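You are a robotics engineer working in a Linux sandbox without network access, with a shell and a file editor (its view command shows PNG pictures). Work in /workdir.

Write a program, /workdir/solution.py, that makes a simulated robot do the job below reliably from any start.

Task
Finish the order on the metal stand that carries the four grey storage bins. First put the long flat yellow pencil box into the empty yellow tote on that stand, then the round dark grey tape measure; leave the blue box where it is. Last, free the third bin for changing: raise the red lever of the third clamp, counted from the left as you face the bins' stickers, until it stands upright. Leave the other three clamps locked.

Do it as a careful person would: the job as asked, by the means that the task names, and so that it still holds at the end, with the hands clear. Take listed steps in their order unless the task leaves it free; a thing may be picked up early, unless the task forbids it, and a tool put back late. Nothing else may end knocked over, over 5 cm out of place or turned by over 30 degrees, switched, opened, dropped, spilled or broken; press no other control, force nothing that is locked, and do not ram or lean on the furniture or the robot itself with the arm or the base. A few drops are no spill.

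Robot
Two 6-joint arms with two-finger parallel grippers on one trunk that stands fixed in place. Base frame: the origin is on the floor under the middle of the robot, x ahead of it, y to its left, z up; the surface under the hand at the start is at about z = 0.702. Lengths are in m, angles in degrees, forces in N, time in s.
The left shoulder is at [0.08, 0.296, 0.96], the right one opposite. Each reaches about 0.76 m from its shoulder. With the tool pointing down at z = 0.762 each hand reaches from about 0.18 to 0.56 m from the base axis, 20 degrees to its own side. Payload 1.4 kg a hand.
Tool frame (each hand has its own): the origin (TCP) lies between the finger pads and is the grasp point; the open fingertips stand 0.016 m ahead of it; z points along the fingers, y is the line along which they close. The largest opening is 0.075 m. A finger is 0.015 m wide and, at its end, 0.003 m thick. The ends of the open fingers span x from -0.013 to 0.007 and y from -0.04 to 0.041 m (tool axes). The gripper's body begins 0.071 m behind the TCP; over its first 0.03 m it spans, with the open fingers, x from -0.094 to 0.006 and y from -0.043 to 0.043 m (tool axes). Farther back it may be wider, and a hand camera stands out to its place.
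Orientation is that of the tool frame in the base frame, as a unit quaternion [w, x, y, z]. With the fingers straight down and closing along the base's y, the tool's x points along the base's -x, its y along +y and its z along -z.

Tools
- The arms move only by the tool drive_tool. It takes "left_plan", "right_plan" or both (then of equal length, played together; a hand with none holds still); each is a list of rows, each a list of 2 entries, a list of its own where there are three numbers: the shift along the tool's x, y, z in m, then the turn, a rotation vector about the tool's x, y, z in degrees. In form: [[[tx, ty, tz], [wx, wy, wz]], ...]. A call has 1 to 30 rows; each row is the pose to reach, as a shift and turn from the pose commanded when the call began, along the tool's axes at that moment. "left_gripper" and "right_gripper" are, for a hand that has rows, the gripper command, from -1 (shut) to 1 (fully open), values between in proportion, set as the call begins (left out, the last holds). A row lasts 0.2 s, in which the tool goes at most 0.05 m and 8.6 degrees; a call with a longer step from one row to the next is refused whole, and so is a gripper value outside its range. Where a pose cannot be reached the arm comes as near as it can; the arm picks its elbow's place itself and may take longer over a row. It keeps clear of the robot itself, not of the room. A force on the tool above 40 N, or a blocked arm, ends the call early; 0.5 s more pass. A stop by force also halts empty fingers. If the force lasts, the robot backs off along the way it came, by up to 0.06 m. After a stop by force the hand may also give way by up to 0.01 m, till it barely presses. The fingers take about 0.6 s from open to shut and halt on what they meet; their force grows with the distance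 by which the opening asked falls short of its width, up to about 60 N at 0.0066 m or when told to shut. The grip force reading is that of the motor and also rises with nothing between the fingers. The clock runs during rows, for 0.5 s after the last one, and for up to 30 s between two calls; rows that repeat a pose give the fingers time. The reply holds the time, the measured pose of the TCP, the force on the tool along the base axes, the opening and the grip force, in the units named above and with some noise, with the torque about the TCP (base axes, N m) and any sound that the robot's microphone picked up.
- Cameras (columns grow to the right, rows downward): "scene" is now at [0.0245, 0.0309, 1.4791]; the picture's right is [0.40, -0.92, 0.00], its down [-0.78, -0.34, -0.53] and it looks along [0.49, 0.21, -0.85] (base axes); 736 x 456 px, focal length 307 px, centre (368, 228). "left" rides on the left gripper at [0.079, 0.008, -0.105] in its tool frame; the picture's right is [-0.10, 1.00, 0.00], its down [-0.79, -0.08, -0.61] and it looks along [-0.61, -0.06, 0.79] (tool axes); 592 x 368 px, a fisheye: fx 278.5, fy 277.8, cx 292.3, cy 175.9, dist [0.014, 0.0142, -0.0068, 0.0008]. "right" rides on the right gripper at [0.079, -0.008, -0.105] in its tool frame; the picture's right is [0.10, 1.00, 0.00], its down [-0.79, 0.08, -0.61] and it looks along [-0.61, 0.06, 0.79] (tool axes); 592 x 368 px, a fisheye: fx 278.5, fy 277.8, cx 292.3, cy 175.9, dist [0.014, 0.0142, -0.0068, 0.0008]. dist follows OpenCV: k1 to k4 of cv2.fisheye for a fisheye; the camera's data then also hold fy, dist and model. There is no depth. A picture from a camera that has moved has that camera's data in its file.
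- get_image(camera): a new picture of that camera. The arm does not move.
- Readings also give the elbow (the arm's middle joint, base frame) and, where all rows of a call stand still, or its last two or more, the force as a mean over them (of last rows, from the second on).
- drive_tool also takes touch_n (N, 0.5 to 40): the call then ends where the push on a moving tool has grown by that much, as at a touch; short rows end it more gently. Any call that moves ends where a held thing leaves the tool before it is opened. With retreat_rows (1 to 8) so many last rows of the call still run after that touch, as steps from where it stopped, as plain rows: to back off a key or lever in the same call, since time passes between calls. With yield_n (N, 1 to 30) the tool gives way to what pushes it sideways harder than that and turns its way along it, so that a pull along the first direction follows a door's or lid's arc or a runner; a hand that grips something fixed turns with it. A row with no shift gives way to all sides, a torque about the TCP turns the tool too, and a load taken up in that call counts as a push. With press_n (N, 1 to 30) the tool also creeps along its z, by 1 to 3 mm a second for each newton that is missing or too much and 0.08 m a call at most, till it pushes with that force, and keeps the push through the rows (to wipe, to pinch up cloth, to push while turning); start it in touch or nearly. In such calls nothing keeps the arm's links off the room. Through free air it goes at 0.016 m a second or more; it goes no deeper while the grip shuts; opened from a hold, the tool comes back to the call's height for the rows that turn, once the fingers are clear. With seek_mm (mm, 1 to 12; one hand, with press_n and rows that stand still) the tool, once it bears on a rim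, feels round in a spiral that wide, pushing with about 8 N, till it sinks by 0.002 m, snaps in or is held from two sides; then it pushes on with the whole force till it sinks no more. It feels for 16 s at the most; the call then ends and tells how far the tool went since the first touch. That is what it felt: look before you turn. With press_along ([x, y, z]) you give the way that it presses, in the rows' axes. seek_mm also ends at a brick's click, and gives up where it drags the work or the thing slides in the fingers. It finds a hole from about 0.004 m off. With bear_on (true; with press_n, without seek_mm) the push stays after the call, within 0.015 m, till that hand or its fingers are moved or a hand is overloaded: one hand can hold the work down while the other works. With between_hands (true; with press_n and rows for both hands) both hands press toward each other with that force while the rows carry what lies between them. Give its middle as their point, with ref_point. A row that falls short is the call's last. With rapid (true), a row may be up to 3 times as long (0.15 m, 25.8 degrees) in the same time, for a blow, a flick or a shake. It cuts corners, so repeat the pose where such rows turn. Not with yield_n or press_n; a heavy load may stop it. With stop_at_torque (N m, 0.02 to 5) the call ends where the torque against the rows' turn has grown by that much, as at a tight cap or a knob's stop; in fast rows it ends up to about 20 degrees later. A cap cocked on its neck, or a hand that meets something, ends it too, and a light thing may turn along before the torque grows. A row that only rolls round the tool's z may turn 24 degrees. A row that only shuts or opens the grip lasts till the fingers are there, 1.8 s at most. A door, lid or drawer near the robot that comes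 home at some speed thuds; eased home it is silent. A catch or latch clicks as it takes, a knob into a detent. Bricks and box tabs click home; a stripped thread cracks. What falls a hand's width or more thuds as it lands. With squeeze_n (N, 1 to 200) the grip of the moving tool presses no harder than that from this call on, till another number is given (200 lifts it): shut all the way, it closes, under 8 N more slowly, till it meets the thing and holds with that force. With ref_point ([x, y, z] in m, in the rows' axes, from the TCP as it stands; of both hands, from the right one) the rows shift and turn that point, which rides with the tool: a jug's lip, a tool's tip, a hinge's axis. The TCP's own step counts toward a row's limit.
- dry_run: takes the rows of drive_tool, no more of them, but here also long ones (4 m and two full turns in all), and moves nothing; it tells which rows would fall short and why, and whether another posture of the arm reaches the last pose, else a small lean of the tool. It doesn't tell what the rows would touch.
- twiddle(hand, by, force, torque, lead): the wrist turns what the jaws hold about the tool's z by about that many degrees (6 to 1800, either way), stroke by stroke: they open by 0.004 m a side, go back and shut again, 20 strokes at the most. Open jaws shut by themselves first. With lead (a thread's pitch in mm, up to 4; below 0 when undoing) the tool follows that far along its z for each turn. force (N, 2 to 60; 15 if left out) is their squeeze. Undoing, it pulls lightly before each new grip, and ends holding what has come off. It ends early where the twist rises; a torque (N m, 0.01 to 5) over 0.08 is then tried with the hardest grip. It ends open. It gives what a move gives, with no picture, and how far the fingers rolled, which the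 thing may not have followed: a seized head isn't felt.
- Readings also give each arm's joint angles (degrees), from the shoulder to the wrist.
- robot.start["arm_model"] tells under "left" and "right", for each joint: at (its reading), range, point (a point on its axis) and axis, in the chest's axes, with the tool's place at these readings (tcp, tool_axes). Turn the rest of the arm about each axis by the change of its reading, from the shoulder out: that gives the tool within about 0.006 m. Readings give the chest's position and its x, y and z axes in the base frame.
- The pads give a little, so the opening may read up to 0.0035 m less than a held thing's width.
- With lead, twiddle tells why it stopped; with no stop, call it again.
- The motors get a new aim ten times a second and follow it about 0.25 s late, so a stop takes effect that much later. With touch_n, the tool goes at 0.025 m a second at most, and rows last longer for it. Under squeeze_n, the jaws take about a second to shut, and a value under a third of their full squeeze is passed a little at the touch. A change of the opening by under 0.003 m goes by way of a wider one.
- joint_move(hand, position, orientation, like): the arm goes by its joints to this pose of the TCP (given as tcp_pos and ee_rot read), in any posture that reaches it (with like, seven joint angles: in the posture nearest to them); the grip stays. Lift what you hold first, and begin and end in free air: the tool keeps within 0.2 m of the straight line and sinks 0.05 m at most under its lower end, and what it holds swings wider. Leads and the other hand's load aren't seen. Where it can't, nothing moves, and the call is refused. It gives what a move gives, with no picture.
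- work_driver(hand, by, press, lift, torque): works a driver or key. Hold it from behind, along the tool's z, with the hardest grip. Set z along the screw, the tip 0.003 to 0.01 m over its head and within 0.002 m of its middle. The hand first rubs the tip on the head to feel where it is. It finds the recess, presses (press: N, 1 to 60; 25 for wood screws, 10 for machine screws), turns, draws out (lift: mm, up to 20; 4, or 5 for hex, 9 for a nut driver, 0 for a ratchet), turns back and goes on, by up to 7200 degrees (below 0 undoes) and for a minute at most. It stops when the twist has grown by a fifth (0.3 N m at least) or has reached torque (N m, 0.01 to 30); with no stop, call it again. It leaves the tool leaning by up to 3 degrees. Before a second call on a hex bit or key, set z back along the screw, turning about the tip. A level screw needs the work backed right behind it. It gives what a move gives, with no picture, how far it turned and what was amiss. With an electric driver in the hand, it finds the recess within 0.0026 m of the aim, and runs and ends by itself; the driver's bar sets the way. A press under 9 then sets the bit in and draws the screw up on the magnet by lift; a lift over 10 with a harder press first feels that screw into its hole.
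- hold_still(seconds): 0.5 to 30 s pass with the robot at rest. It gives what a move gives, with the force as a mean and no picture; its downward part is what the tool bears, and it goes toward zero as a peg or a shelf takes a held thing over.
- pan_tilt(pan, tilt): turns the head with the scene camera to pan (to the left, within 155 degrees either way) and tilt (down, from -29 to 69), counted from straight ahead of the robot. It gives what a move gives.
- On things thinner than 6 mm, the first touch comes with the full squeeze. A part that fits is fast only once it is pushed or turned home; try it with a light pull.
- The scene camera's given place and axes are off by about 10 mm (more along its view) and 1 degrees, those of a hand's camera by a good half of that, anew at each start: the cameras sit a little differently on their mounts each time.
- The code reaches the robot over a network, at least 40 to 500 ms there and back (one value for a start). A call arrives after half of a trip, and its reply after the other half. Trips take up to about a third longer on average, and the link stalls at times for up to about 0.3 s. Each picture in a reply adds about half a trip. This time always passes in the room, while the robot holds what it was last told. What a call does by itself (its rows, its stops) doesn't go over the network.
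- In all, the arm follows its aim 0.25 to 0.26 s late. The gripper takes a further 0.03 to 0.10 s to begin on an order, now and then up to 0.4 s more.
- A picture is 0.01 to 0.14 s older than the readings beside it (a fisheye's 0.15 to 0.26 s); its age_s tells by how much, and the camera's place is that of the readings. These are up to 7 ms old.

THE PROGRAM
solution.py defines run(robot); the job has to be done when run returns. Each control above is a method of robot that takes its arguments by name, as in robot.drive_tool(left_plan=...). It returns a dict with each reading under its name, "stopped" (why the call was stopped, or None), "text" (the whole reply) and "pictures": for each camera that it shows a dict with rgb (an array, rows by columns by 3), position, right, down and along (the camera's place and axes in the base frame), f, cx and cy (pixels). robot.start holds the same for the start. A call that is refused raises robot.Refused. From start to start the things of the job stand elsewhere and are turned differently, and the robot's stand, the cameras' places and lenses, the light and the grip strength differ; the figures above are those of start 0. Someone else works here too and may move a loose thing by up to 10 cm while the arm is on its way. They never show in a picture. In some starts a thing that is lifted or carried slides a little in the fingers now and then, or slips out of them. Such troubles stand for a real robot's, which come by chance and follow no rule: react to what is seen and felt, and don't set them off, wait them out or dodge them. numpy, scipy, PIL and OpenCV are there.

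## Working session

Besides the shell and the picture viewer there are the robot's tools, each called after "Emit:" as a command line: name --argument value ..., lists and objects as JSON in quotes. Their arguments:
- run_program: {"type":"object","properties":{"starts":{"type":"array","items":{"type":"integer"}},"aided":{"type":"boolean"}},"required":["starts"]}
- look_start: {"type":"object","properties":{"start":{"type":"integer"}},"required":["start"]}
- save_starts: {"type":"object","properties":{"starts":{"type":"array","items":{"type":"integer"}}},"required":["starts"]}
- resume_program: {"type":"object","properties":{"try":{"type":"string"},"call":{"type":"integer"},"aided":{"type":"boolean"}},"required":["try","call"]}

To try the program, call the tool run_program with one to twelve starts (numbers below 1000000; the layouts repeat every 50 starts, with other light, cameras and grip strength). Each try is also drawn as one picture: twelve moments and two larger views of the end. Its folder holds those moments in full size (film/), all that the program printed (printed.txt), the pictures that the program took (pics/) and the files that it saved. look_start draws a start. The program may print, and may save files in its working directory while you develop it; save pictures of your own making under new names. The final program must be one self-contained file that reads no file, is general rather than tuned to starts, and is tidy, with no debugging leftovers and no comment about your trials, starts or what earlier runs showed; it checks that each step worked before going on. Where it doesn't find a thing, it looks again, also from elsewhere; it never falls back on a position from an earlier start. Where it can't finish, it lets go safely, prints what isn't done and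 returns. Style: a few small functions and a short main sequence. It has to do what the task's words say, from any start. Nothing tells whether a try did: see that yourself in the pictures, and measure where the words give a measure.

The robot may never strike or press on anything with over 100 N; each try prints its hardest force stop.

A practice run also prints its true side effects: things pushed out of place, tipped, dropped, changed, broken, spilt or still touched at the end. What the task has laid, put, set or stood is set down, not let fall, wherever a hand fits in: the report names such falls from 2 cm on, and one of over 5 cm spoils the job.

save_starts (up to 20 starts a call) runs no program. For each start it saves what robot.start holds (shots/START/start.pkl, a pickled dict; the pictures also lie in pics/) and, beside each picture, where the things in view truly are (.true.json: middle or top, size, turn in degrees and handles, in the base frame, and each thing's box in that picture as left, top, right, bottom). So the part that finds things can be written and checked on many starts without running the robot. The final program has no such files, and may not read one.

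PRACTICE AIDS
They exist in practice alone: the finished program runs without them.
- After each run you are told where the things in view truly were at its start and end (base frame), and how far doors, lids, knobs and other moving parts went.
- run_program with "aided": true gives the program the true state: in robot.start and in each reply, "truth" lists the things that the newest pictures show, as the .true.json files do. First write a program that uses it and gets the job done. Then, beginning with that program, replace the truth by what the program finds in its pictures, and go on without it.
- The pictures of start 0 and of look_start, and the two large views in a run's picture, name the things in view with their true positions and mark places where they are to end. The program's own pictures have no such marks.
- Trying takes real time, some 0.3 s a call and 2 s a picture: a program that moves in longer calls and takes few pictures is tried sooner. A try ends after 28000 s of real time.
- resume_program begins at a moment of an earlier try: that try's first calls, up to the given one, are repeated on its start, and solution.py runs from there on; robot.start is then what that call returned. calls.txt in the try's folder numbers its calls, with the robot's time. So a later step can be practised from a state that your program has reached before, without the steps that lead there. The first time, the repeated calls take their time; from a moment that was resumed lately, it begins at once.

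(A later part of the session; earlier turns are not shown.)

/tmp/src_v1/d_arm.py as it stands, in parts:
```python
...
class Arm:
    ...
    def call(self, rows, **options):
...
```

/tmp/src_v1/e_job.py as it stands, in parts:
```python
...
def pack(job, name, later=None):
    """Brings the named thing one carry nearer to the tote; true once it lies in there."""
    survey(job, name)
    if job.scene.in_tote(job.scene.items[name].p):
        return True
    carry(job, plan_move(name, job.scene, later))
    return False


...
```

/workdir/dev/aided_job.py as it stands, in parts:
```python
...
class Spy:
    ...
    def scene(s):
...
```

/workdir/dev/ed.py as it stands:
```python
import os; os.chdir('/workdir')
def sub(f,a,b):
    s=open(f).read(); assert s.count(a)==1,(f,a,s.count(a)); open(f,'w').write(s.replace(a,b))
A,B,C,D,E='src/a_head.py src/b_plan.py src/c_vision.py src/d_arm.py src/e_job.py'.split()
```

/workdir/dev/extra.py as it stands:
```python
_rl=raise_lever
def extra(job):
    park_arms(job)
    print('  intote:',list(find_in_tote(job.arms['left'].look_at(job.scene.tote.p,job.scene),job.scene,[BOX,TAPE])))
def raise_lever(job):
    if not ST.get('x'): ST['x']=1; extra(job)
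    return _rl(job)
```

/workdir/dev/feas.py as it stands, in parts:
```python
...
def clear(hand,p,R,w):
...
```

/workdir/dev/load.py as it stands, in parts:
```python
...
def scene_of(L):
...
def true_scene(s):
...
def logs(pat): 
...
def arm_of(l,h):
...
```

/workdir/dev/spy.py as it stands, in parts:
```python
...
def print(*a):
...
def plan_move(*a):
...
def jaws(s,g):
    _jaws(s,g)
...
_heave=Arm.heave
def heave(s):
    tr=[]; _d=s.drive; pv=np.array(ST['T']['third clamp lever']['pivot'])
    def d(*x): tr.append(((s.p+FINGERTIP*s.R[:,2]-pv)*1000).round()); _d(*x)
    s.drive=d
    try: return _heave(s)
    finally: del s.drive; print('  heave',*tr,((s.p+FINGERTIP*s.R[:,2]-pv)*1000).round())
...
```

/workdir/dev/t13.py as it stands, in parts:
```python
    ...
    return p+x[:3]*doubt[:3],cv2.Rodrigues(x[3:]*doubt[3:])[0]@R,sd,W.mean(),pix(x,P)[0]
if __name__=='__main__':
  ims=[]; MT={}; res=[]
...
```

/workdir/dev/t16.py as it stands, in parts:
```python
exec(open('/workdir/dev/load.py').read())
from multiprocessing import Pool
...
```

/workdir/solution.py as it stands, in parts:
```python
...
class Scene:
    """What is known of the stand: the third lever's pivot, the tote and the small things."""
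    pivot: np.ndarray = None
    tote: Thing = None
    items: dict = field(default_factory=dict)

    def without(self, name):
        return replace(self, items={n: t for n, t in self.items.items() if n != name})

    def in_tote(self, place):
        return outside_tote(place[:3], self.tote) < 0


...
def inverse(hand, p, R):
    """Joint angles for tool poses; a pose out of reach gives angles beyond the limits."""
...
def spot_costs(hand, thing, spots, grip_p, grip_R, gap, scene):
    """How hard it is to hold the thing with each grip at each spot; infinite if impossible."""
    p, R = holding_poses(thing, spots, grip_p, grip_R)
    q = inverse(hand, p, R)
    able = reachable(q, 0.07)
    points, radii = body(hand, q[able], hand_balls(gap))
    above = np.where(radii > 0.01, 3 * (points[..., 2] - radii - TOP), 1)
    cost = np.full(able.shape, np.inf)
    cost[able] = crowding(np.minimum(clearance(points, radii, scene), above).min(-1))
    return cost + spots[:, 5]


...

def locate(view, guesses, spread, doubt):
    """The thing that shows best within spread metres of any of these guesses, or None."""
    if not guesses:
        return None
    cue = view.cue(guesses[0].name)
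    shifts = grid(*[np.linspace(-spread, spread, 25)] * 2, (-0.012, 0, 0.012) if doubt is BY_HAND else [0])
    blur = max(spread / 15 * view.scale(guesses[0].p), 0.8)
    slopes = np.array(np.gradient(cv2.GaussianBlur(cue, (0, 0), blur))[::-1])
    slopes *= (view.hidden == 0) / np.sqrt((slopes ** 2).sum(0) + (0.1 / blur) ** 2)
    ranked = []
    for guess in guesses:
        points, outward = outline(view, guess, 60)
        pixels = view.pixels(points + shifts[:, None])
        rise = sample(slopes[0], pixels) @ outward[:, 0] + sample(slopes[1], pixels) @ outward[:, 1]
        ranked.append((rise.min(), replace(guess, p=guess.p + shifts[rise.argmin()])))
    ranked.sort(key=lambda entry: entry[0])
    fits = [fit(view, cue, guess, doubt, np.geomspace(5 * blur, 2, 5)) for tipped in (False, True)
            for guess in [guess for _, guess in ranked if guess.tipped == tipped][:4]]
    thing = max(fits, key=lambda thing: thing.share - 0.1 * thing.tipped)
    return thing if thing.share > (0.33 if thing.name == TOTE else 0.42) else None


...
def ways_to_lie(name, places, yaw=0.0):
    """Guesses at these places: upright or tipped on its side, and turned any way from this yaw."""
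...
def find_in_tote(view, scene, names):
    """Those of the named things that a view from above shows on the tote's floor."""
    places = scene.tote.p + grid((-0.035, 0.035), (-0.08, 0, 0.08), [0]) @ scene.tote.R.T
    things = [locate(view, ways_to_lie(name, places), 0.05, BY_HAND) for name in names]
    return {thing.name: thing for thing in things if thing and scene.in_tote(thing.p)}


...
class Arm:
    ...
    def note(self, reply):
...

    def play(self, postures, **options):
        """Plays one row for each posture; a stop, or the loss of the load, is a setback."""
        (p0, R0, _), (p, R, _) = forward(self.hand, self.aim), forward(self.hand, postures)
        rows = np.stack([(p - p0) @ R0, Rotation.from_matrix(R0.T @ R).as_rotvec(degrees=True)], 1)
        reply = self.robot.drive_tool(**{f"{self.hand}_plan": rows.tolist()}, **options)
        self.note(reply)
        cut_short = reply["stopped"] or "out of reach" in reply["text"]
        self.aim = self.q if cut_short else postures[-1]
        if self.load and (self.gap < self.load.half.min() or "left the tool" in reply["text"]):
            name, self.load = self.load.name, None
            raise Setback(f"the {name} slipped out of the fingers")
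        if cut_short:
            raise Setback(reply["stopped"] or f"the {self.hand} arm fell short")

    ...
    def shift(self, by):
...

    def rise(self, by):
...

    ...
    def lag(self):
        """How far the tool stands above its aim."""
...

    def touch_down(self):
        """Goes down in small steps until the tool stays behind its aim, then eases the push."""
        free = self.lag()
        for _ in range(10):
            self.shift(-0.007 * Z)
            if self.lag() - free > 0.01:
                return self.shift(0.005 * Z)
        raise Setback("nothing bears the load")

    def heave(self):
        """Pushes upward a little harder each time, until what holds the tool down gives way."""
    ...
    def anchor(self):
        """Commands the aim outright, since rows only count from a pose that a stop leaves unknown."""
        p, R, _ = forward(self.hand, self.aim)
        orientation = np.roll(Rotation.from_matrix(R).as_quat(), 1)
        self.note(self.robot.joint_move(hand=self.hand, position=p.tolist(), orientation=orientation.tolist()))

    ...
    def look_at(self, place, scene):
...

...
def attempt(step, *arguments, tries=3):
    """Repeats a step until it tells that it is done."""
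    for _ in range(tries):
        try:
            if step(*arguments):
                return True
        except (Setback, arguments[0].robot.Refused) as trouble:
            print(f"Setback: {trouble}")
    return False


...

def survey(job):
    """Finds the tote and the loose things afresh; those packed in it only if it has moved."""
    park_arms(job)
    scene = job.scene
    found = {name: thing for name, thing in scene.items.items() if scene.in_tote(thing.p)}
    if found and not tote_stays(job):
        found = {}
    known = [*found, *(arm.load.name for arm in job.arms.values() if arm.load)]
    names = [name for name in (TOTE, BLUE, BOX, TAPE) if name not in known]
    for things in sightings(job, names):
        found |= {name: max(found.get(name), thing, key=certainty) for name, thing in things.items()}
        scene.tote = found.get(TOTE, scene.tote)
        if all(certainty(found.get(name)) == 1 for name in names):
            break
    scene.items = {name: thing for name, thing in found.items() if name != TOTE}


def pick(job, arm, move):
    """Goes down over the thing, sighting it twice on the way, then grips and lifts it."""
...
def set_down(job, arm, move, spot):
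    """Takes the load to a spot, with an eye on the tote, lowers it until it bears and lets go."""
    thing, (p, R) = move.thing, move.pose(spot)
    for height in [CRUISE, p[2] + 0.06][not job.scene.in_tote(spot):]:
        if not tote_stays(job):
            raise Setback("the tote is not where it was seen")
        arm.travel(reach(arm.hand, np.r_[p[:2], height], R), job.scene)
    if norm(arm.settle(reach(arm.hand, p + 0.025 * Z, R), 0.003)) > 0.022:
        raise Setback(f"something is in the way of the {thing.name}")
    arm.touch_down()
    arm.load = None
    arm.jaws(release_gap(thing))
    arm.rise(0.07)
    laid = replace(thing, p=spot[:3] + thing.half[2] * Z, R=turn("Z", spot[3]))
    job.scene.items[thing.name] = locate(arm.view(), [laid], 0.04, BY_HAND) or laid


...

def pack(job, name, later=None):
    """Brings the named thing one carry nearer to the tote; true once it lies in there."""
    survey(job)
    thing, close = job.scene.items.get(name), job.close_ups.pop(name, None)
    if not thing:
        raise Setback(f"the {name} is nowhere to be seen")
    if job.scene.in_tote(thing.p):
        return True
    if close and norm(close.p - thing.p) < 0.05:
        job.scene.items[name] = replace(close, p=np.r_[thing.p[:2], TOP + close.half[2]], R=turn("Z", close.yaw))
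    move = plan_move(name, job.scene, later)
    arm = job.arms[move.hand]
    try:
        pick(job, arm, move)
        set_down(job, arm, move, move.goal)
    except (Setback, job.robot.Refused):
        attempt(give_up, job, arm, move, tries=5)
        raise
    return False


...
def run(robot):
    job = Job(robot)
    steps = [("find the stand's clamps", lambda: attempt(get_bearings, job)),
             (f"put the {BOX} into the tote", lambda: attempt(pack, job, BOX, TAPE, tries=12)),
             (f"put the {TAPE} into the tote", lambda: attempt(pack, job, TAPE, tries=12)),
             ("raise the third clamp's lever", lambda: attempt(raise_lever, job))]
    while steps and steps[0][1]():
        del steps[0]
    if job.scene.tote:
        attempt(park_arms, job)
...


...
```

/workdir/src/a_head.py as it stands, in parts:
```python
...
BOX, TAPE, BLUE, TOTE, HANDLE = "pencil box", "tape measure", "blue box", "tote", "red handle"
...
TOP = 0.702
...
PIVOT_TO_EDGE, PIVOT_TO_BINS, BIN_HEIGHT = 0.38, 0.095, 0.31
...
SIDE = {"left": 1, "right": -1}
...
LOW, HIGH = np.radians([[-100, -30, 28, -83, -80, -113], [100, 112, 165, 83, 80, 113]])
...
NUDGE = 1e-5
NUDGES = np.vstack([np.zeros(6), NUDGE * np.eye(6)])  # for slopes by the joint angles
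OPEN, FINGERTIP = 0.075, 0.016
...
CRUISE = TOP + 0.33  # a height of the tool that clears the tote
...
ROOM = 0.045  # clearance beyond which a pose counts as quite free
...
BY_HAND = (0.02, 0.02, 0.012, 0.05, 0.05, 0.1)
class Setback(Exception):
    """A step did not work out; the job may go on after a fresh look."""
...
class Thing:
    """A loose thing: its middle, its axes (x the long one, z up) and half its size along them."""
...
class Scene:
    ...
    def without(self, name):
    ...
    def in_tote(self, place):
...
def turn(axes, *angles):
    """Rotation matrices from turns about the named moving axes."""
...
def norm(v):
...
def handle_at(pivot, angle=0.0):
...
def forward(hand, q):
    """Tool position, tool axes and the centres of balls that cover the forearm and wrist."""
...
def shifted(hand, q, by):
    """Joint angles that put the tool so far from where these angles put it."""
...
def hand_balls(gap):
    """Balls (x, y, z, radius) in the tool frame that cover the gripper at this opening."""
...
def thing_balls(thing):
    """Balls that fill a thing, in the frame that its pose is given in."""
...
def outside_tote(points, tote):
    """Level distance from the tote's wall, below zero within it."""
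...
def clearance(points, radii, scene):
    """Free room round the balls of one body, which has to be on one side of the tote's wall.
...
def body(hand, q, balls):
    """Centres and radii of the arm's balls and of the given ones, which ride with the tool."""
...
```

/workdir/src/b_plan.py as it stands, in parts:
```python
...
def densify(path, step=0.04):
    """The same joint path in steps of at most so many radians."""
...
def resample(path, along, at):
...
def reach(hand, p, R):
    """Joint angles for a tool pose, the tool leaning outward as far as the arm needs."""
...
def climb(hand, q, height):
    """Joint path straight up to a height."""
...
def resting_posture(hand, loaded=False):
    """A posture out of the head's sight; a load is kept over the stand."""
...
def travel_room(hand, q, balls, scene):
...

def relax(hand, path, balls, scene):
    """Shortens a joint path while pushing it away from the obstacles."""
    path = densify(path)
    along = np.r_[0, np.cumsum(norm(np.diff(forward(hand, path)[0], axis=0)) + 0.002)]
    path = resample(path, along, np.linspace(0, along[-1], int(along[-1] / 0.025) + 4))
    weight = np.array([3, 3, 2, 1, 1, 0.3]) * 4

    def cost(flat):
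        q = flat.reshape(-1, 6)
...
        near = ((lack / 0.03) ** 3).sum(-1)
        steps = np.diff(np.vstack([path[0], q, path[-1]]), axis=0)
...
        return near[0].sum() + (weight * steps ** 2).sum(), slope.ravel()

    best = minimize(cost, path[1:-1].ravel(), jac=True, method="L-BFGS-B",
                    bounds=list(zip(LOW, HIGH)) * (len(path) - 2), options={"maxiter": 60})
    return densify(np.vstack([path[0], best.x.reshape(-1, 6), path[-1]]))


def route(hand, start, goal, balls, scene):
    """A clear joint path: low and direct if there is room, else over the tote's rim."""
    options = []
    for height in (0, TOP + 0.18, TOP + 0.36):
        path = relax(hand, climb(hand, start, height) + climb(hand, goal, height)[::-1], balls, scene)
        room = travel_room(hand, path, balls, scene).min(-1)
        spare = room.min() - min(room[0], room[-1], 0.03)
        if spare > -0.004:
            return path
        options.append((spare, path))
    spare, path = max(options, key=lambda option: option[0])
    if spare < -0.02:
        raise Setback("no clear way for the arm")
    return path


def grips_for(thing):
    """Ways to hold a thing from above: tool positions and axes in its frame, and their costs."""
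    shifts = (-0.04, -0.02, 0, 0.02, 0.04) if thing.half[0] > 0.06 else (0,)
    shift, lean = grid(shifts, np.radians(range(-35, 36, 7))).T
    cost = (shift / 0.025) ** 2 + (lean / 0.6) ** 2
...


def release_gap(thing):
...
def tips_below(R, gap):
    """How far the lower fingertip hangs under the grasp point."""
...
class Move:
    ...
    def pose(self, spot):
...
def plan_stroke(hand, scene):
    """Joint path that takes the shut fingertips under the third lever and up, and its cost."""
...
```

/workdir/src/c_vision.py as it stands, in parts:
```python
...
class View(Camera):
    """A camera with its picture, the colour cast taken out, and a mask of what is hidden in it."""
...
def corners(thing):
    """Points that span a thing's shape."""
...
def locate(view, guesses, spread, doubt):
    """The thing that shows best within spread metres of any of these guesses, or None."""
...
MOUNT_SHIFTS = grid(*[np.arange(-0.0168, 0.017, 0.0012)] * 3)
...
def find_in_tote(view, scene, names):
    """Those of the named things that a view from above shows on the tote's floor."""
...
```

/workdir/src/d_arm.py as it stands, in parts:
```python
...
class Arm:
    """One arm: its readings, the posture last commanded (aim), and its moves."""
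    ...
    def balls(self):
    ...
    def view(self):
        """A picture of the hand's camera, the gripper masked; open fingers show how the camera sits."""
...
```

```bash
cd /workdir && python3 - <<'F'
exec(open('/workdir/dev/ed.py').read())
s=open(B).read(); i=s.index('def relax'); j=s.index('def grips_for')
open(B,'w').write(s[:i]+'''def relax(hand, path, balls, scene):
    """Shortens a joint path while pushing it away from the obstacles."""
    along = np.r_[0, np.cumsum(norm(np.diff(forward(hand, path)[0], axis=0)) + 0.002)]
    path = resample(path, along, np.linspace(0, along[-1], int(along[-1] / 0.025) + 4))
    weight, unit = np.array([12, 12, 8, 4, 4, 1.2]), 0.05

    def cost(flat):
        q = flat.reshape(-1, 6) * unit
        lack = np.maximum(ROOM + 0.01 - travel_room(hand, q + NUDGES[:, None], balls, scene), 0)
        near = ((lack / 0.03) ** 3).sum(-1)
        steps = np.diff(np.vstack([path[0], q, path[-1]]), axis=0)
        slope = (near[1:] - near[0]).T / NUDGE - 2 * weight * np.diff(steps, axis=0)
        return near[0].sum() + (weight * steps ** 2).sum(), slope.ravel() * unit

    best = minimize(cost, path[1:-1].ravel() / unit, jac=True, method="L-BFGS-B",
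                    bounds=list(zip(LOW / unit, HIGH / unit)) * (len(path) - 2), options={"maxiter": 60})
    return densify(np.vstack([path[0], best.x.reshape(-1, 6) * unit, path[-1]]))


def route(hand, start, goal, balls, scene):
    """A clear joint path: low and direct if there is room, else over the tote's rim."""

    def spare(path):
        room = travel_room(hand, path, balls, scene).min(-1)
        return room.min() - min(room[0], room[-1], 0.03)

    paths = []
    for height in (0, TOP + 0.18, TOP + 0.38):
        paths.append(densify(climb(hand, start, height) + climb(hand, goal, height)[::-1]))
        paths.append(relax(hand, paths[-1], balls, scene))
        if spare(paths[-1]) > -0.004:
            return paths[-1]
    best = max(paths, key=spare)
    if spare(best) < -0.02:
        raise Setback("no clear way for the arm")
    return best


'''+s[j:])
F
cat > dev/stress.py <<'E'
import os; os.environ['OMP_NUM_THREADS']='1'; os.environ['OPENBLAS_NUM_THREADS']='1'
exec(open('/workdir/dev/load.py').read())
from multiprocessing import Pool
def make(k):
    rng=np.random.default_rng(k); sc=true_scene(k%30)
    if sc.pivot is None or len(sc.items)<3: return None
    if k>=30:
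        n=[BOX,TAPE,TAPE,TOTE][rng.integers(4 if len(sys.argv)>3 else 3)]
        for _ in range(200):
            t=sc.tote if n==TOTE else sc.items[n]; a=rng.uniform(0,6.3); half=t.half
            if n==TAPE and rng.random()<.4: half=half[[0,2,1]]
            t=Thing(n,np.r_[t.p[:2]+rng.uniform(.03,.1)*np.array([np.cos(a),np.sin(a)]),TOP+half[2]],turn('Z',t.yaw+rng.normal()*(.1 if n==TOTE else .7)),half)
            if n==TOTE:
                s2=replace(sc,tote=t); c=corners(t)
                if c[:,0].max()<sc.pivot[0]+.05 and t.p[0]>sc.pivot[0]-.25 and all((outside_tote(corners(i),t)>.01).all() for i in [*sc.items.values(),handle_at(sc.pivot),handle_at(sc.pivot+.476*Y)]): return s2
                continue
            b=thing_balls(t)
            if clearance(b[:,:3],b[:,3],sc.without(n)).min()>.02 and not sc.in_tote(t.p) and b[:,0].min()>sc.pivot[0]-PIVOT_TO_EDGE+.02: sc.items[n]=t; break
    return sc
def sim(k):
    sc=make(k); log=[]; worst=[1,'']
    if not sc: return k,'skip',[],worst
    def go(h,a,b,balls,tag):
        path=route(h,a,b,balls,sc); r=travel_room(h,path,balls,sc).min()
        if r<worst[0]: worst[:]=round(r,3),tag
        return b
    try:
        for name,later in((BOX,TAPE),(TAPE,None)):
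            while not sc.in_tote(sc.items[name].p):
                if len(log)>7: raise Setback('loop')
                m=plan_move(name,sc,later); h=m.hand; t=m.thing; log.append('%s%s%s%.0f'%(t.name[0],'*'*int(t.tipped),h[0],m.cost))
                p,R=m.pose(m.origin); top=(t.p[2]+t.half[2]+tips_below(R,OPEN)-p[2])*Z
                go(h,resting_posture(h),reach(h,p+top+.04*Z,R),hand_balls(OPEN),'app')
                a=Arm.__new__(Arm); a.gap=2*t.half[1]; a.load=replace(sc.items.pop(t.name),p=-m.grip_p[0]@m.grip_R[0],R=m.grip_R[0].T)
                q=reach(h,p+.06*Z,R); p,R=m.pose(m.goal)
                for z in [CRUISE,p[2]+.06][not sc.in_tote(m.goal):]: q=go(h,q,reach(h,np.r_[p[:2],z],R),a.balls(),'carry%.1f'%z+t.name[0])
                sc.items[t.name]=replace(t,p=m.goal[:3]+t.half[2]*Z,R=turn('Z',m.goal[3]))
                go(h,reach(h,p+.07*Z,R),resting_posture(h),hand_balls(release_gap(t)),'back')
        st={h:plan_stroke(h,sc) for h in SIDE}; h=min(st,key=lambda h:st[h][1]); log.append('L%s%.0f'%(h[0],st[h][1]))
        if st[h][0] is None: raise Setback('lever')
        go(h,resting_posture(h),climb(h,st[h][0][0],TOP+.12)[-1],hand_balls(0),'lev')
        go(h,shifted(h,st[h][0][-1],np.array([-.05,.02*SIDE[h],.01])),resting_posture(h),hand_balls(0),'levback')
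        return k,'ok',log,worst
    except Setback as e: return k,str(e),log,worst
if __name__=='__main__':
    R=Pool(2).map(sim,range(int(sys.argv[1]),int(sys.argv[2])),1)
    print(sum(r[1]=='ok' for r in R),'ok of',sum(r[1]!='skip' for r in R))
    for k,res,log,w in R:
        if res not in('ok','skip') or w[0]<.006 or any(l[0]!='L' and float(l.lstrip('pt*lr'))>16 for l in log): print(k,res,*log,*w)
E
time python3 dev/stress.py 0 90
```

```text
90 ok of 90
6 ok pr7 pl2 tl3 Lr8 -0.025 carry0.8p
10 ok pr11 pl7 tl3 Lr9 -0.005 carry0.8p
20 ok pr5 pl2 tl1 Lr8 -0.021 carry0.8p
28 ok pr2 tr6 tl1 Lr8 -0.011 carry0.8t
36 ok pr8 pl3 t*r9 t*l5 Lr8 -0.024 carry0.8p
39 ok pr6 pl3 t*l5 Lr8 0.0 carry0.8t
43 ok pr5 pl2 t*l5 Lr8 0.003 carry0.8t
50 ok pr5 pl2 tl4 Lr8 -0.021 carry0.8p
51 ok pr12 pl9 t*r10 t*l6 Lr9 -0.005 carry0.8p
55 ok pr5 pl2 t*r8 t*l5 Lr8 0.003 carry0.8t
57 ok pr13 pl6 tl1 Lr9 -0.006 carry0.8p
59 ok pr5 pl2 t*r8 t*l5 Lr8 0.003 carry0.8t
64 ok pr5 t*r8 t*l4 Lr10 0.0 carry0.8t
66 ok pr8 pl3 t*r8 t*l5 Lr8 -0.023 carry0.8p
68 ok pr5 pl2 t*l5 Lr8 0.003 carry0.8t
70 ok pr8 pl3 t*r8 t*l5 Lr9 0.0 carry0.8t
72 ok pr10 pl5 t*l9 Lr9 0.0 carry0.8t
80 ok pr5 pl2 t*r8 t*l5 Lr8 -0.021 carry0.8p
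82 ok pr5 pl2 tr18 tl1 Lr8 -0.001 app
real	6m47.397s
user	12m15.866s
sys	0m54.110s
```

```bash
cd /workdir && cat > /tmp/a.py <<'E'
__name__='x'
exec(open('/workdir/dev/stress.py').read())
_r=route
def route(h,a,b,balls,sc):
    path=_r(h,a,b,balls,sc); room=travel_room(h,path,balls,sc)
    if room.min()<0:
        print(len(balls)+8)
        for i in (0,room.min(1).argmin(),-1): print('  ',np.degrees(path[i]).round(),forward(h,path[i])[0],room[i].min().round(3),room[i].argmin(),body(h,path[i],balls)[0][room[i].argmin()],sc.pivot)
    return path
for k in (6,10,20,28,82): print(sim(k))
E
python3 /tmp/a.py
```

```text
47
   [19. 75. 30. 64.  1. 86.] [ 0.583 -0.075  0.785] -0.022 38 [ 0.588 -0.022  0.744] [ 0.7   -0.022  0.73 ]
   [18. 74. 30. 65.  1. 84.] [ 0.586 -0.075  0.798] -0.025 38 [ 0.59  -0.021  0.758] [ 0.7   -0.022  0.73 ]
   [25. 64. 53. 63. -0. 25.] [ 0.47  -0.085  0.779] 0.03 35 [ 0.393 -0.103  0.734] [ 0.7   -0.022  0.73 ]
(6, 'ok', ['pr7', 'pl2', 'tl3', 'Lr8'], [np.float64(-0.025), 'carry0.8p'])
47
   [-16.  46.  32.  82. -35.  87.] [0.541 0.104 1.032] 0.044 45 [ 0.509 -0.013  0.992] [ 0.7   -0.072  0.73 ]
   [-16.  67.  47.  64. -35.  87.] [0.541 0.104 0.785] -0.005 46 [ 0.531 -0.017  0.747] [ 0.7   -0.072  0.73 ]
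   [-16.  67.  47.  64. -35.  87.] [0.541 0.104 0.785] -0.005 46 [ 0.531 -0.017  0.747] [ 0.7   -0.072  0.73 ]
(10, 'ok', ['pr11', 'pl7', 'tl3', 'Lr9'], [np.float64(-0.005), 'carry0.8p'])
47
   [ 13.  76.  31.  72.   7. 107.] [ 0.582 -0.12   0.779] -0.021 36 [ 0.605 -0.039  0.735] [ 0.7   -0.022  0.73 ]
   [ 13.  76.  31.  72.   7. 107.] [ 0.582 -0.12   0.779] -0.021 36 [ 0.605 -0.039  0.735] [ 0.7   -0.022  0.73 ]
   [  39.   60.   63.   56.   -7. -101.] [ 0.49  -0.035  0.78 ] 0.031 35 [ 0.564 -0.075  0.735] [ 0.7   -0.022  0.73 ]
(20, 'ok', ['pr5', 'pl2', 'tl1', 'Lr8'], [np.float64(-0.021), 'carry0.8p'])
35
   [ 11.  37. 101.  14.  23. -29.] [ 0.504 -0.166  0.8  ] -0.011 33 [ 0.53  -0.133  0.745] [ 0.65  -0.122  0.73 ]
   [ 11.  37. 101.  14.  23. -29.] [ 0.504 -0.166  0.8  ] -0.011 33 [ 0.53  -0.133  0.745] [ 0.65  -0.122  0.73 ]
   [ 28.   8. 148. -10.  -5.   7.] [ 0.34 -0.16  0.8 ] 0.041 29 [ 0.344 -0.159  0.745] [ 0.65  -0.122  0.73 ]
(28, 'ok', ['pr2', 'tr6', 'tl1', 'Lr8'], [np.float64(-0.011), 'carry0.8t'])
23
   [-70.   5.  85.  65.   0.   0.] [ 0.18  -0.629  1.047] 0.496 13 [ 0.147 -0.648  1.039] [ 0.7   -0.072  0.73 ]
   [27. 51. 70. 23.  3. 11.] [ 0.561 -0.022  0.832] -0.001 22 [0.513 0.006 0.895] [ 0.7   -0.072  0.73 ]
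   [27. 51. 70. 23.  3. 11.] [ 0.561 -0.022  0.832] -0.001 22 [0.513 0.006 0.895] [ 0.7   -0.072  0.73 ]
(82, 'ok', ['pr5', 'pl2', 'tr18', 'tl1', 'Lr8'], [np.float64(-0.001), 'app'])
```

```bash
cd /workdir && cat > dev/t17.py <<'E'
exec(open('/workdir/dev/load.py').read())
_cue=View.cue; MODE=[0]
def cue(s,n):
    if n==BOX and MODE[0]==1: return 2*np.log(s.rgb[...,0]+5)
    if n==BOX and MODE[0]==2: return 2*np.log(s.rgb.sum(-1)+15)
    if n==BOX and MODE[0]==3: return 2*np.log(s.rgb[...,0]+s.rgb[...,2]+10)
    return _cue(s,n)
View.cue=cue
class Rb:
    def get_image(s,camera): return {'pictures':{camera:s.pic}}
score={}
for e in logs(sys.argv[1]):
    h=e['cam']
    if h=='scene': continue
    a=arm_of(e['last'],h); a.robot=Rb(); a.robot.pic=e['pic']; a.mount_score=score.setdefault((e['run'],h),np.zeros(len(MOUNT_SHIFTS)))
    if h=='right' and '24' not in e['run']: continue
    v=a.view(); sc=scene_of(e['T'].values()); b=sc.items[BOX]
    if not sc.in_tote(b.p) or not('extra' in e['tag'] or e['tag']=='set_down pencil box'): continue
    o=e['run'][4:]+' '+e['tag'][:5]
    for MODE[0] in range(4):
        t=find_in_tote(v,sc,[BOX]).get(BOX) if 'extra' in e['tag'] else locate(v,[b],.04,BY_HAND)
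        o+=' | %.2f %3.0f %3.0f%s'%(t.share,norm(t.p-b.p)*1000,(np.degrees(t.yaw-b.yaw)+90)%180-90,' *'[int(t.tipped)]) if t else ' |      -       '
    print(o)
E
python3 dev/t17.py '016*'
```

```text
start0 set_d | 0.61  11  -5  | 0.63  11  -5  | 0.62  12  -5  | 0.62  12  -5 
start0 raise | 0.77   9  -6  | 0.95  16  -6  | 0.96  17  -6  | 0.97  17  -6 
start1 set_d | 0.78   2  -1  | 0.66  20  -1  | 0.65  20  -1  | 0.65  20  -1 
start1 raise | 0.76  12  -2  | 0.87   9  -1  | 0.86   9  -1  | 0.86   9  -1 
start15 set_d | 0.67   5  -2  | 0.64   5  -2  | 0.63   6  -2  | 0.63   6  -2 
start15 raise | 0.76  17  -2  | 0.84  15  -2  | 0.85  17  -2  | 0.85  18  -2 
start17 set_d | 0.71   9   4  | 0.55  44   5  | 0.53  44   5  | 0.52  44   5 
start17 raise |      -        | 0.88  23   4  | 0.89  24   4  | 0.89  24   4 
start18 set_d | 0.61  12  -1  | 0.67  15  -1  | 0.65  16  -1  | 0.65  15  -1 
start18 raise | 0.46  43  -2  | 0.88  23  -2  | 0.89  25  -2  | 0.89  25  -2 
start20 set_d | 0.71   9  -3  | 0.69   9  -3  | 0.66  10  -3  | 0.65  10  -3 
start21 set_d | 0.66   3   2  | 0.66  19   2  | 0.64  20   2  | 0.63  20   2 
start21 raise | 0.92   8   2* | 0.90  20   2  | 0.89  20   2  | 0.88  20   2 
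start22 set_d | 0.72   4   5  | 0.68   5   5  | 0.63   5   5  | 0.62   5   5 
start22 raise | 0.50  68   4  | 0.89  14   5  | 0.91  15   5  | 0.92  17   5 
start23 set_d | 0.74   2   2  | 0.71   2   2  | 0.68   2   2  | 0.67   2   2 
start23 raise | 0.76   9   1  | 0.83  16   1  | 0.84  16   1  | 0.84  17   1 
start24 set_d | 0.70  24   1  | 0.66  36   1  | 0.61  33   1  | 0.61  37   1 
start24 raise | 0.71  22  -3  | 0.82  23  -2  | 0.82  24  -2  | 0.82  24  -2 
start25 set_d | 0.74   6   1  | 0.73   6   1  | 0.72   6   1  | 0.72   6   1 
start25 raise | 0.73  19   1  | 0.92  22   1  | 0.92  23   1  | 0.92  23   1 
start5 set_d | 0.68  29   3  | 0.63  39   3  | 0.71   4   3  | 0.71   4   3 
start5 raise | 0.73  34   2* | 0.81   8   2  | 0.82   9   2  | 0.83   9   2 
```

```bash
cd /workdir && python3 - <<'F'
exec(open('/workdir/dev/ed.py').read())
sub(C,'def locate(view, guesses, spread, doubt):','def locate(view, guesses, spread, doubt, cue=None):')
sub(C,'    cue = view.cue(guesses[0].name)\n','    cue = view.cue(guesses[0].name) if cue is None else cue\n')
sub(C,'''    things = [locate(view, ways_to_lie(name, places), 0.05, BY_HAND) for name in names]''',
'''    cues = {BOX: 2 * np.log(view.rgb[..., 0] + 5), TAPE: view.cue(TAPE)}
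    things = [locate(view, ways_to_lie(name, places), 0.05, BY_HAND, cues[name]) for name in names]''')
sub(A,'''    items: dict = field(default_factory=dict)
''','''    items: dict = field(default_factory=dict)
    mishaps: list = field(default_factory=list)  # postures at which a pick or a set-down failed
''')
sub(B,'''    return cost + spots[:, 5]
''','''    return cost + spots[:, 5] + sum(1.5 * np.exp(-(norm(q - bad) / 0.15) ** 2) for bad in scene.mishaps)
''')
sub(D,'''    def play(self''','''    def call(self, control, **arguments):
        try:
            reply = control(**arguments)
        except self.robot.Refused as refusal:
            raise Setback(refusal) from None
        self.note(reply)
        return reply

    def play(self''')
sub(D,'''        reply = self.robot.drive_tool(**{f"{self.hand}_plan": rows.tolist()}, **options)
        self.note(reply)
''','''        reply = self.call(self.robot.drive_tool, **{f"{self.hand}_plan": rows.tolist()}, **options)
''')
sub(D,'self.note(self.robot.joint_move(hand=self.hand, position=p.tolist(), orientation=orientation.tolist()))','self.call(self.robot.joint_move, hand=self.hand, position=p.tolist(), orientation=orientation.tolist())')
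s=open(D).read(); i=s.index('    def touch_down'); j=s.index('    def heave')
open(D,'w').write(s[:i]+'''    def lay_down(self):
        """Goes down in small steps until something bears the load, lets go and lifts clear."""
        free, height = self.lag(), self.p[2]
        while self.lag() - free < 0.01:
            if self.p[2] < height - 0.07:
                raise Setback("nothing bears the load")
            self.shift(-0.007 * Z)
        self.shift(0.005 * Z)
        gap, self.load = release_gap(self.load), None
        self.jaws(gap)
        self.rise(0.07)

'''+s[j:])
s=open(D).read()
s=s.replace('''        free, height = self.lag(), self.p[2]
        while self.lag() - free < 0.01:
            if self.p[2] < height - 0.07:
                raise Setback("nothing bears the load")
            self.shift(-0.007 * Z)
''','''        free = self.lag()
        for _ in range(10):
            self.shift(-0.007 * Z)
            if self.lag() - free > 0.01:
                break
        else:
            raise Setback("nothing bears the load")
''')
open(D,'w').write(s)
sub(E,'''    arm.touch_down()
    arm.load = None
    arm.jaws(release_gap(thing))
    arm.rise(0.07)
''','''    arm.lay_down()
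''')
sub(E,'except (Setback, arguments[0].robot.Refused) as','except Setback as')
sub(E,'''    move = plan_move(name, job.scene, later)
    arm = job.arms[move.hand]
    try:
        pick(job, arm, move)
        set_down(job, arm, move, move.goal)
    except (Setback, job.robot.Refused):
        attempt(give_up, job, arm, move, tries=5)
        raise
    return False
''','''    carry(job, plan_move(name, job.scene, later))
    return False
''')
sub(E,'''def pack(job''','''def let_go(arm):
    """The last resort: lowers any load on the spot until it bears."""
    if arm.load:
        arm.shift((TOP + 0.06 - arm.p[2]) * Z)
        arm.lay_down()
    return True


def carry(job, move):
    """One pick and set-down; after a setback the hand ends empty."""
    arm = job.arms[move.hand]
    try:
        pick(job, arm, move)
        set_down(job, arm, move, move.goal)
    except Setback:
        job.scene.mishaps.append(inverse(arm.hand, *move.pose(move.goal if arm.load else move.origin)))
        if not attempt(give_up, job, arm, move):
            attempt(let_go, arm)
        raise


def pack(job''')
s=open(E).read().replace('tries=12','tries=20'); open(E,'w').write(s)
# close-ups apply to any thing
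sub(E,'''    thing, close = job.scene.items.get(name), job.close_ups.pop(name, None)
    if not thing:
        raise Setback(f"the {name} is nowhere to be seen")
    if job.scene.in_tote(thing.p):
        return True
    if close and norm(close.p - thing.p) < 0.05:
        job.scene.items[name] = replace(close, p=np.r_[thing.p[:2], TOP + close.half[2]], R=turn("Z", close.yaw))
''','''    if name not in job.scene.items:
        raise Setback(f"the {name} is nowhere to be seen")
    if job.scene.in_tote(job.scene.items[name].p):
        return True
''')
sub(E,'''    scene.items = {name: thing for name, thing in found.items() if name != TOTE}
''','''    scene.items = {name: as_seen_close(thing, job.close_ups.pop(name, None))
                   for name, thing in found.items() if name != TOTE}
''')
sub(E,'''def survey(job):''','''def as_seen_close(thing, close_up):
    """The thing, but turned as a hand's camera has just seen it at the same place."""
    if not close_up or norm(close_up.p - thing.p) > 0.05:
        return thing
    return replace(close_up, p=np.r_[thing.p[:2], TOP + close_up.half[2]], R=turn("Z", close_up.yaw))


def survey(job):''')
open('dev/extra.py','w').write('''_pack=pack
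def extra(job):
    survey(job)
    print('  intote:',list(find_in_tote(job.arms['left'].look_at(job.scene.tote.p,job.scene),job.scene,[BOX,TAPE])))
def pack(job,name,*a):
    if not ST.get(name): ST[name]=1; extra(job)
    return _pack(job,name,*a)
''')
F
cat src/[a-e]_*.py dev/spy.py dev/extra.py > solution.py
cat > dev/moved.py <<'E'
import pickle,glob,sys,numpy as np
for f in sorted(glob.glob(f'/workdir/runs/{sys.argv[1]}/log.pkl')):
    L=pickle.load(open(f,'rb'))
    for a,b in zip(L,L[1:]):
        for n in('pencil box','tape measure','stationery box','spare tote'):
            if n in a['T'] and not(('set_down' in b['tag'] or 'set_down' in a['tag']) and n in b['tag']):
                d=np.array(b['T'][n]['centre'])-a['T'][n]['centre']
                if np.linalg.norm(d)>.004: print(f.split('/')[-2],n,d.round(3),b['T'][n]['yaw']-a['T'][n]['yaw'],a['tag'],'->',b['tag'],b['last']['time_s'])
E
python3 dev/moved.py '01[036]*' | grep -v "010_start10\|010_start9" | cut -c1-190
```

```text
010_start11 pencil box [-0.004 -0.002  0.047] -1.0 pick pencil box -> check_tote pencil box 83.9
010_start11 pencil box [-0.01   0.011  0.045] 0.0 pick pencil box -> check_tote pencil box 145.5
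010_start11 pencil box [0.111 0.176 0.266] 23.0 check_tote pencil box -> check_tote pencil box 152.1
010_start11 tape measure [-0.006 -0.002  0.043] 0.0 pick tape measure -> check_tote tape measure 208.7
010_start11 tape measure [-0.01   0.015  0.035] 0.0 pick tape measure -> check_tote tape measure 264.8
010_start11 tape measure [0.068 0.359 0.25 ] 80.0 check_tote tape measure -> check_tote tape measure 271.9
010_start12 tape measure [-0.012 -0.004  0.04 ] 0.0 pick tape measure -> check_tote tape measure 70.6
010_start12 pencil box [-0.01   0.001  0.047] 0.0 pick pencil box -> check_tote pencil box 114.2
010_start12 pencil box [-0.008  0.011  0.04 ] 0.0 pick pencil box -> check_tote pencil box 162.8
010_start12 pencil box [0.092 0.344 0.259] 138.0 check_tote pencil box -> check_tote pencil box 169.4
010_start12 tape measure [-0.007  0.003  0.041] 0.0 pick tape measure -> check_tote tape measure 211.9
010_start12 tape measure [-0.012  0.01   0.008] 0.0 pick tape measure -> check_tote tape measure 260.6
010_start12 tape measure [0.068 0.38  0.247] 68.0 check_tote tape measure -> check_tote tape measure 266.6
010_start13 pencil box [-0.012 -0.002  0.047] 0.0 pick pencil box -> check_tote pencil box 73.4
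010_start13 pencil box [-0.011  0.002  0.045] -1.0 pick pencil box -> check_tote pencil box 122.2
010_start13 pencil box [0.086 0.255 0.264] 36.0 check_tote pencil box -> check_tote pencil box 127.7
010_start13 tape measure [-0.008 -0.006  0.045] 0.0 pick tape measure -> check_tote tape measure 174.9
010_start13 tape measure [-0.012  0.011  0.039] -1.0 pick tape measure -> check_tote tape measure 222.9
010_start13 tape measure [0.095 0.4   0.255] -117.0 check_tote tape measure -> check_tote tape measure 229.4
010_start14 pencil box [-0.016 -0.001  0.045] 0.0 pick pencil box -> check_tote pencil box 74.7
010_start14 pencil box [-0.009  0.01   0.04 ] 0.0 pick pencil box -> check_tote pencil box 130.8
010_start14 pencil box [-0.031  0.258  0.264] -9.0 check_tote pencil box -> check_tote pencil box 136.8
010_start14 tape measure [-0.008  0.016  0.038] 0.0 pick tape measure -> check_tote tape measure 185.4
010_start14 tape measure [0.12  0.361 0.24 ] 69.0 check_tote tape measure -> check_tote tape measure 191.7
010_start19 pencil box [-0.005  0.003  0.044] -1.0 pick pencil box -> check_tote pencil box 121.8
010_start19 pencil box [0.129 0.26  0.239] 291.0 check_tote pencil box -> check_tote pencil box 127.9
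010_start19 tape measure [-0.018 -0.011  0.032] -1.0 pick tape measure -> check_tote tape measure 179.0
010_start19 tape measure [-0.006  0.005  0.034] 0.0 pick tape measure -> check_tote tape measure 234.9
010_start19 tape measure [0.01  0.19  0.241] 220.0 check_tote tape measure -> check_tote tape measure 245.3
010_start2 tape measure [-0.015 -0.003  0.042] 1.0 pick tape measure -> check_tote tape measure 74.6
010_start2 pencil box [-0.009  0.001  0.042] 0.0 pick pencil box -> check_tote pencil box 123.0
010_start2 pencil box [-0.006  0.006  0.043] 0.0 pick pencil box -> check_tote pencil box 177.6
010_start2 pencil box [0.077 0.24  0.25 ] 40.0 check_tote pencil box -> check_tote pencil box 183.5
010_start2 tape measure [-0.015  0.003  0.048] 2.0 pick tape measure -> check_tote tape measure 232.0
010_start2 tape measure [-0.006  0.006  0.034] 0.0 pick tape measure -> check_tote tape measure 285.6
010_start2 tape measure [0.094 0.299 0.247] 72.0 check_tote tape measure -> check_tote tape measure 292.1
010_start3 pencil box [-0.01  -0.002  0.051] 0.0 pick pencil box -> check_tote pencil box 79.7
010_start3 pencil box [-0.004  0.006  0.043] 0.0 pick pencil box -> check_tote pencil box 135.0
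010_start3 pencil box [0.091 0.255 0.254] 90.0 check_tote pencil box -> check_tote pencil box 141.8
010_start3 tape measure [-0.005  0.007  0.041] 0.0 pick tape measure -> check_tote tape measure 198.3
010_start3 tape measure [0.253 0.242 0.24 ] 29.0 check_tote tape measure -> check_tote tape measure 205.5
010_start4 pencil box [-0.01  -0.002  0.047] 0.0 pick pencil box -> check_tote pencil box 67.3
010_start4 pencil box [-0.027  0.336  0.257] 18.0 check_tote pencil box -> check_tote pencil box 72.9
010_start4 tape measure [-0.009  0.008  0.03 ] 0.0 pick tape measure -> check_tote tape measure 123.6
010_start4 tape measure [-0.058  0.176  0.261] 200.0 check_tote tape measure -> check_tote tape measure 132.4
010_start6 pencil box [-0.011 -0.004  0.043] 0.0 pick pencil box -> check_tote pencil box 100.4
010_start6 pencil box [-0.013  0.014  0.042] 0.0 pick pencil box -> check_tote pencil box 151.7
010_start6 pencil box [0.054 0.261 0.259] -7.0 check_tote pencil box -> check_tote pencil box 157.1
010_start6 tape measure [-0.004  0.006  0.042] -1.0 pick tape measure -> check_tote tape measure 207.4
010_start6 tape measure [0.111 0.128 0.241] 62.0 check_tote tape measure -> check_tote tape measure 212.6
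010_start7 pencil box [-0.008  0.     0.048] 0.0 pick pencil box -> check_tote pencil box 67.3
010_start7 pencil box [-0.007  0.005  0.047] 0.0 pick pencil box -> check_tote pencil box 118.6
010_start7 pencil box [0.108 0.348 0.267] -25.0 check_tote pencil box -> check_tote pencil box 124.6
010_start7 tape measure [-0.008  0.009  0.039] -1.0 pick tape measure -> check_tote tape measure 170.6
010_start7 tape measure [-0.018  0.346  0.254] -246.0 check_tote tape measure -> check_tote tape measure 177.1
013_start10 tape measure [0.002 0.004 0.   ] 0.0 set_down/tote_stays pencil box -> survey pencil box 66.4
016_start21 tape measure [-0.014 -0.001  0.   ] 1.0 pick tape measure -> survey/tote_stays/tote_stays tape measure 323.4
016_start21 tape measure [-0.015  0.     0.   ] 1.0 pick tape measure -> survey/tote_stays/tote_stays tape measure 357.2
```

```bash
cd /workdir && cat > /tmp/a.py <<'E'
exec(open('/workdir/dev/load.py').read())
for f in sorted(glob.glob('/workdir/runs/01[06]*/log.pkl')):
    s=int(f.split('start')[1].split('/')[0]); a=true_scene(s); b=scene_of(pickle.load(open(f,'rb'))[6]['T'].values())
    d=[norm(a.items[n].p-b.items[n].p) for n in a.items]+[norm(a.tote.p-b.tote.p)]
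    if max(d)>.003: print(s,d)
E
python3 /tmp/a.py
```

```text
(no output)
```

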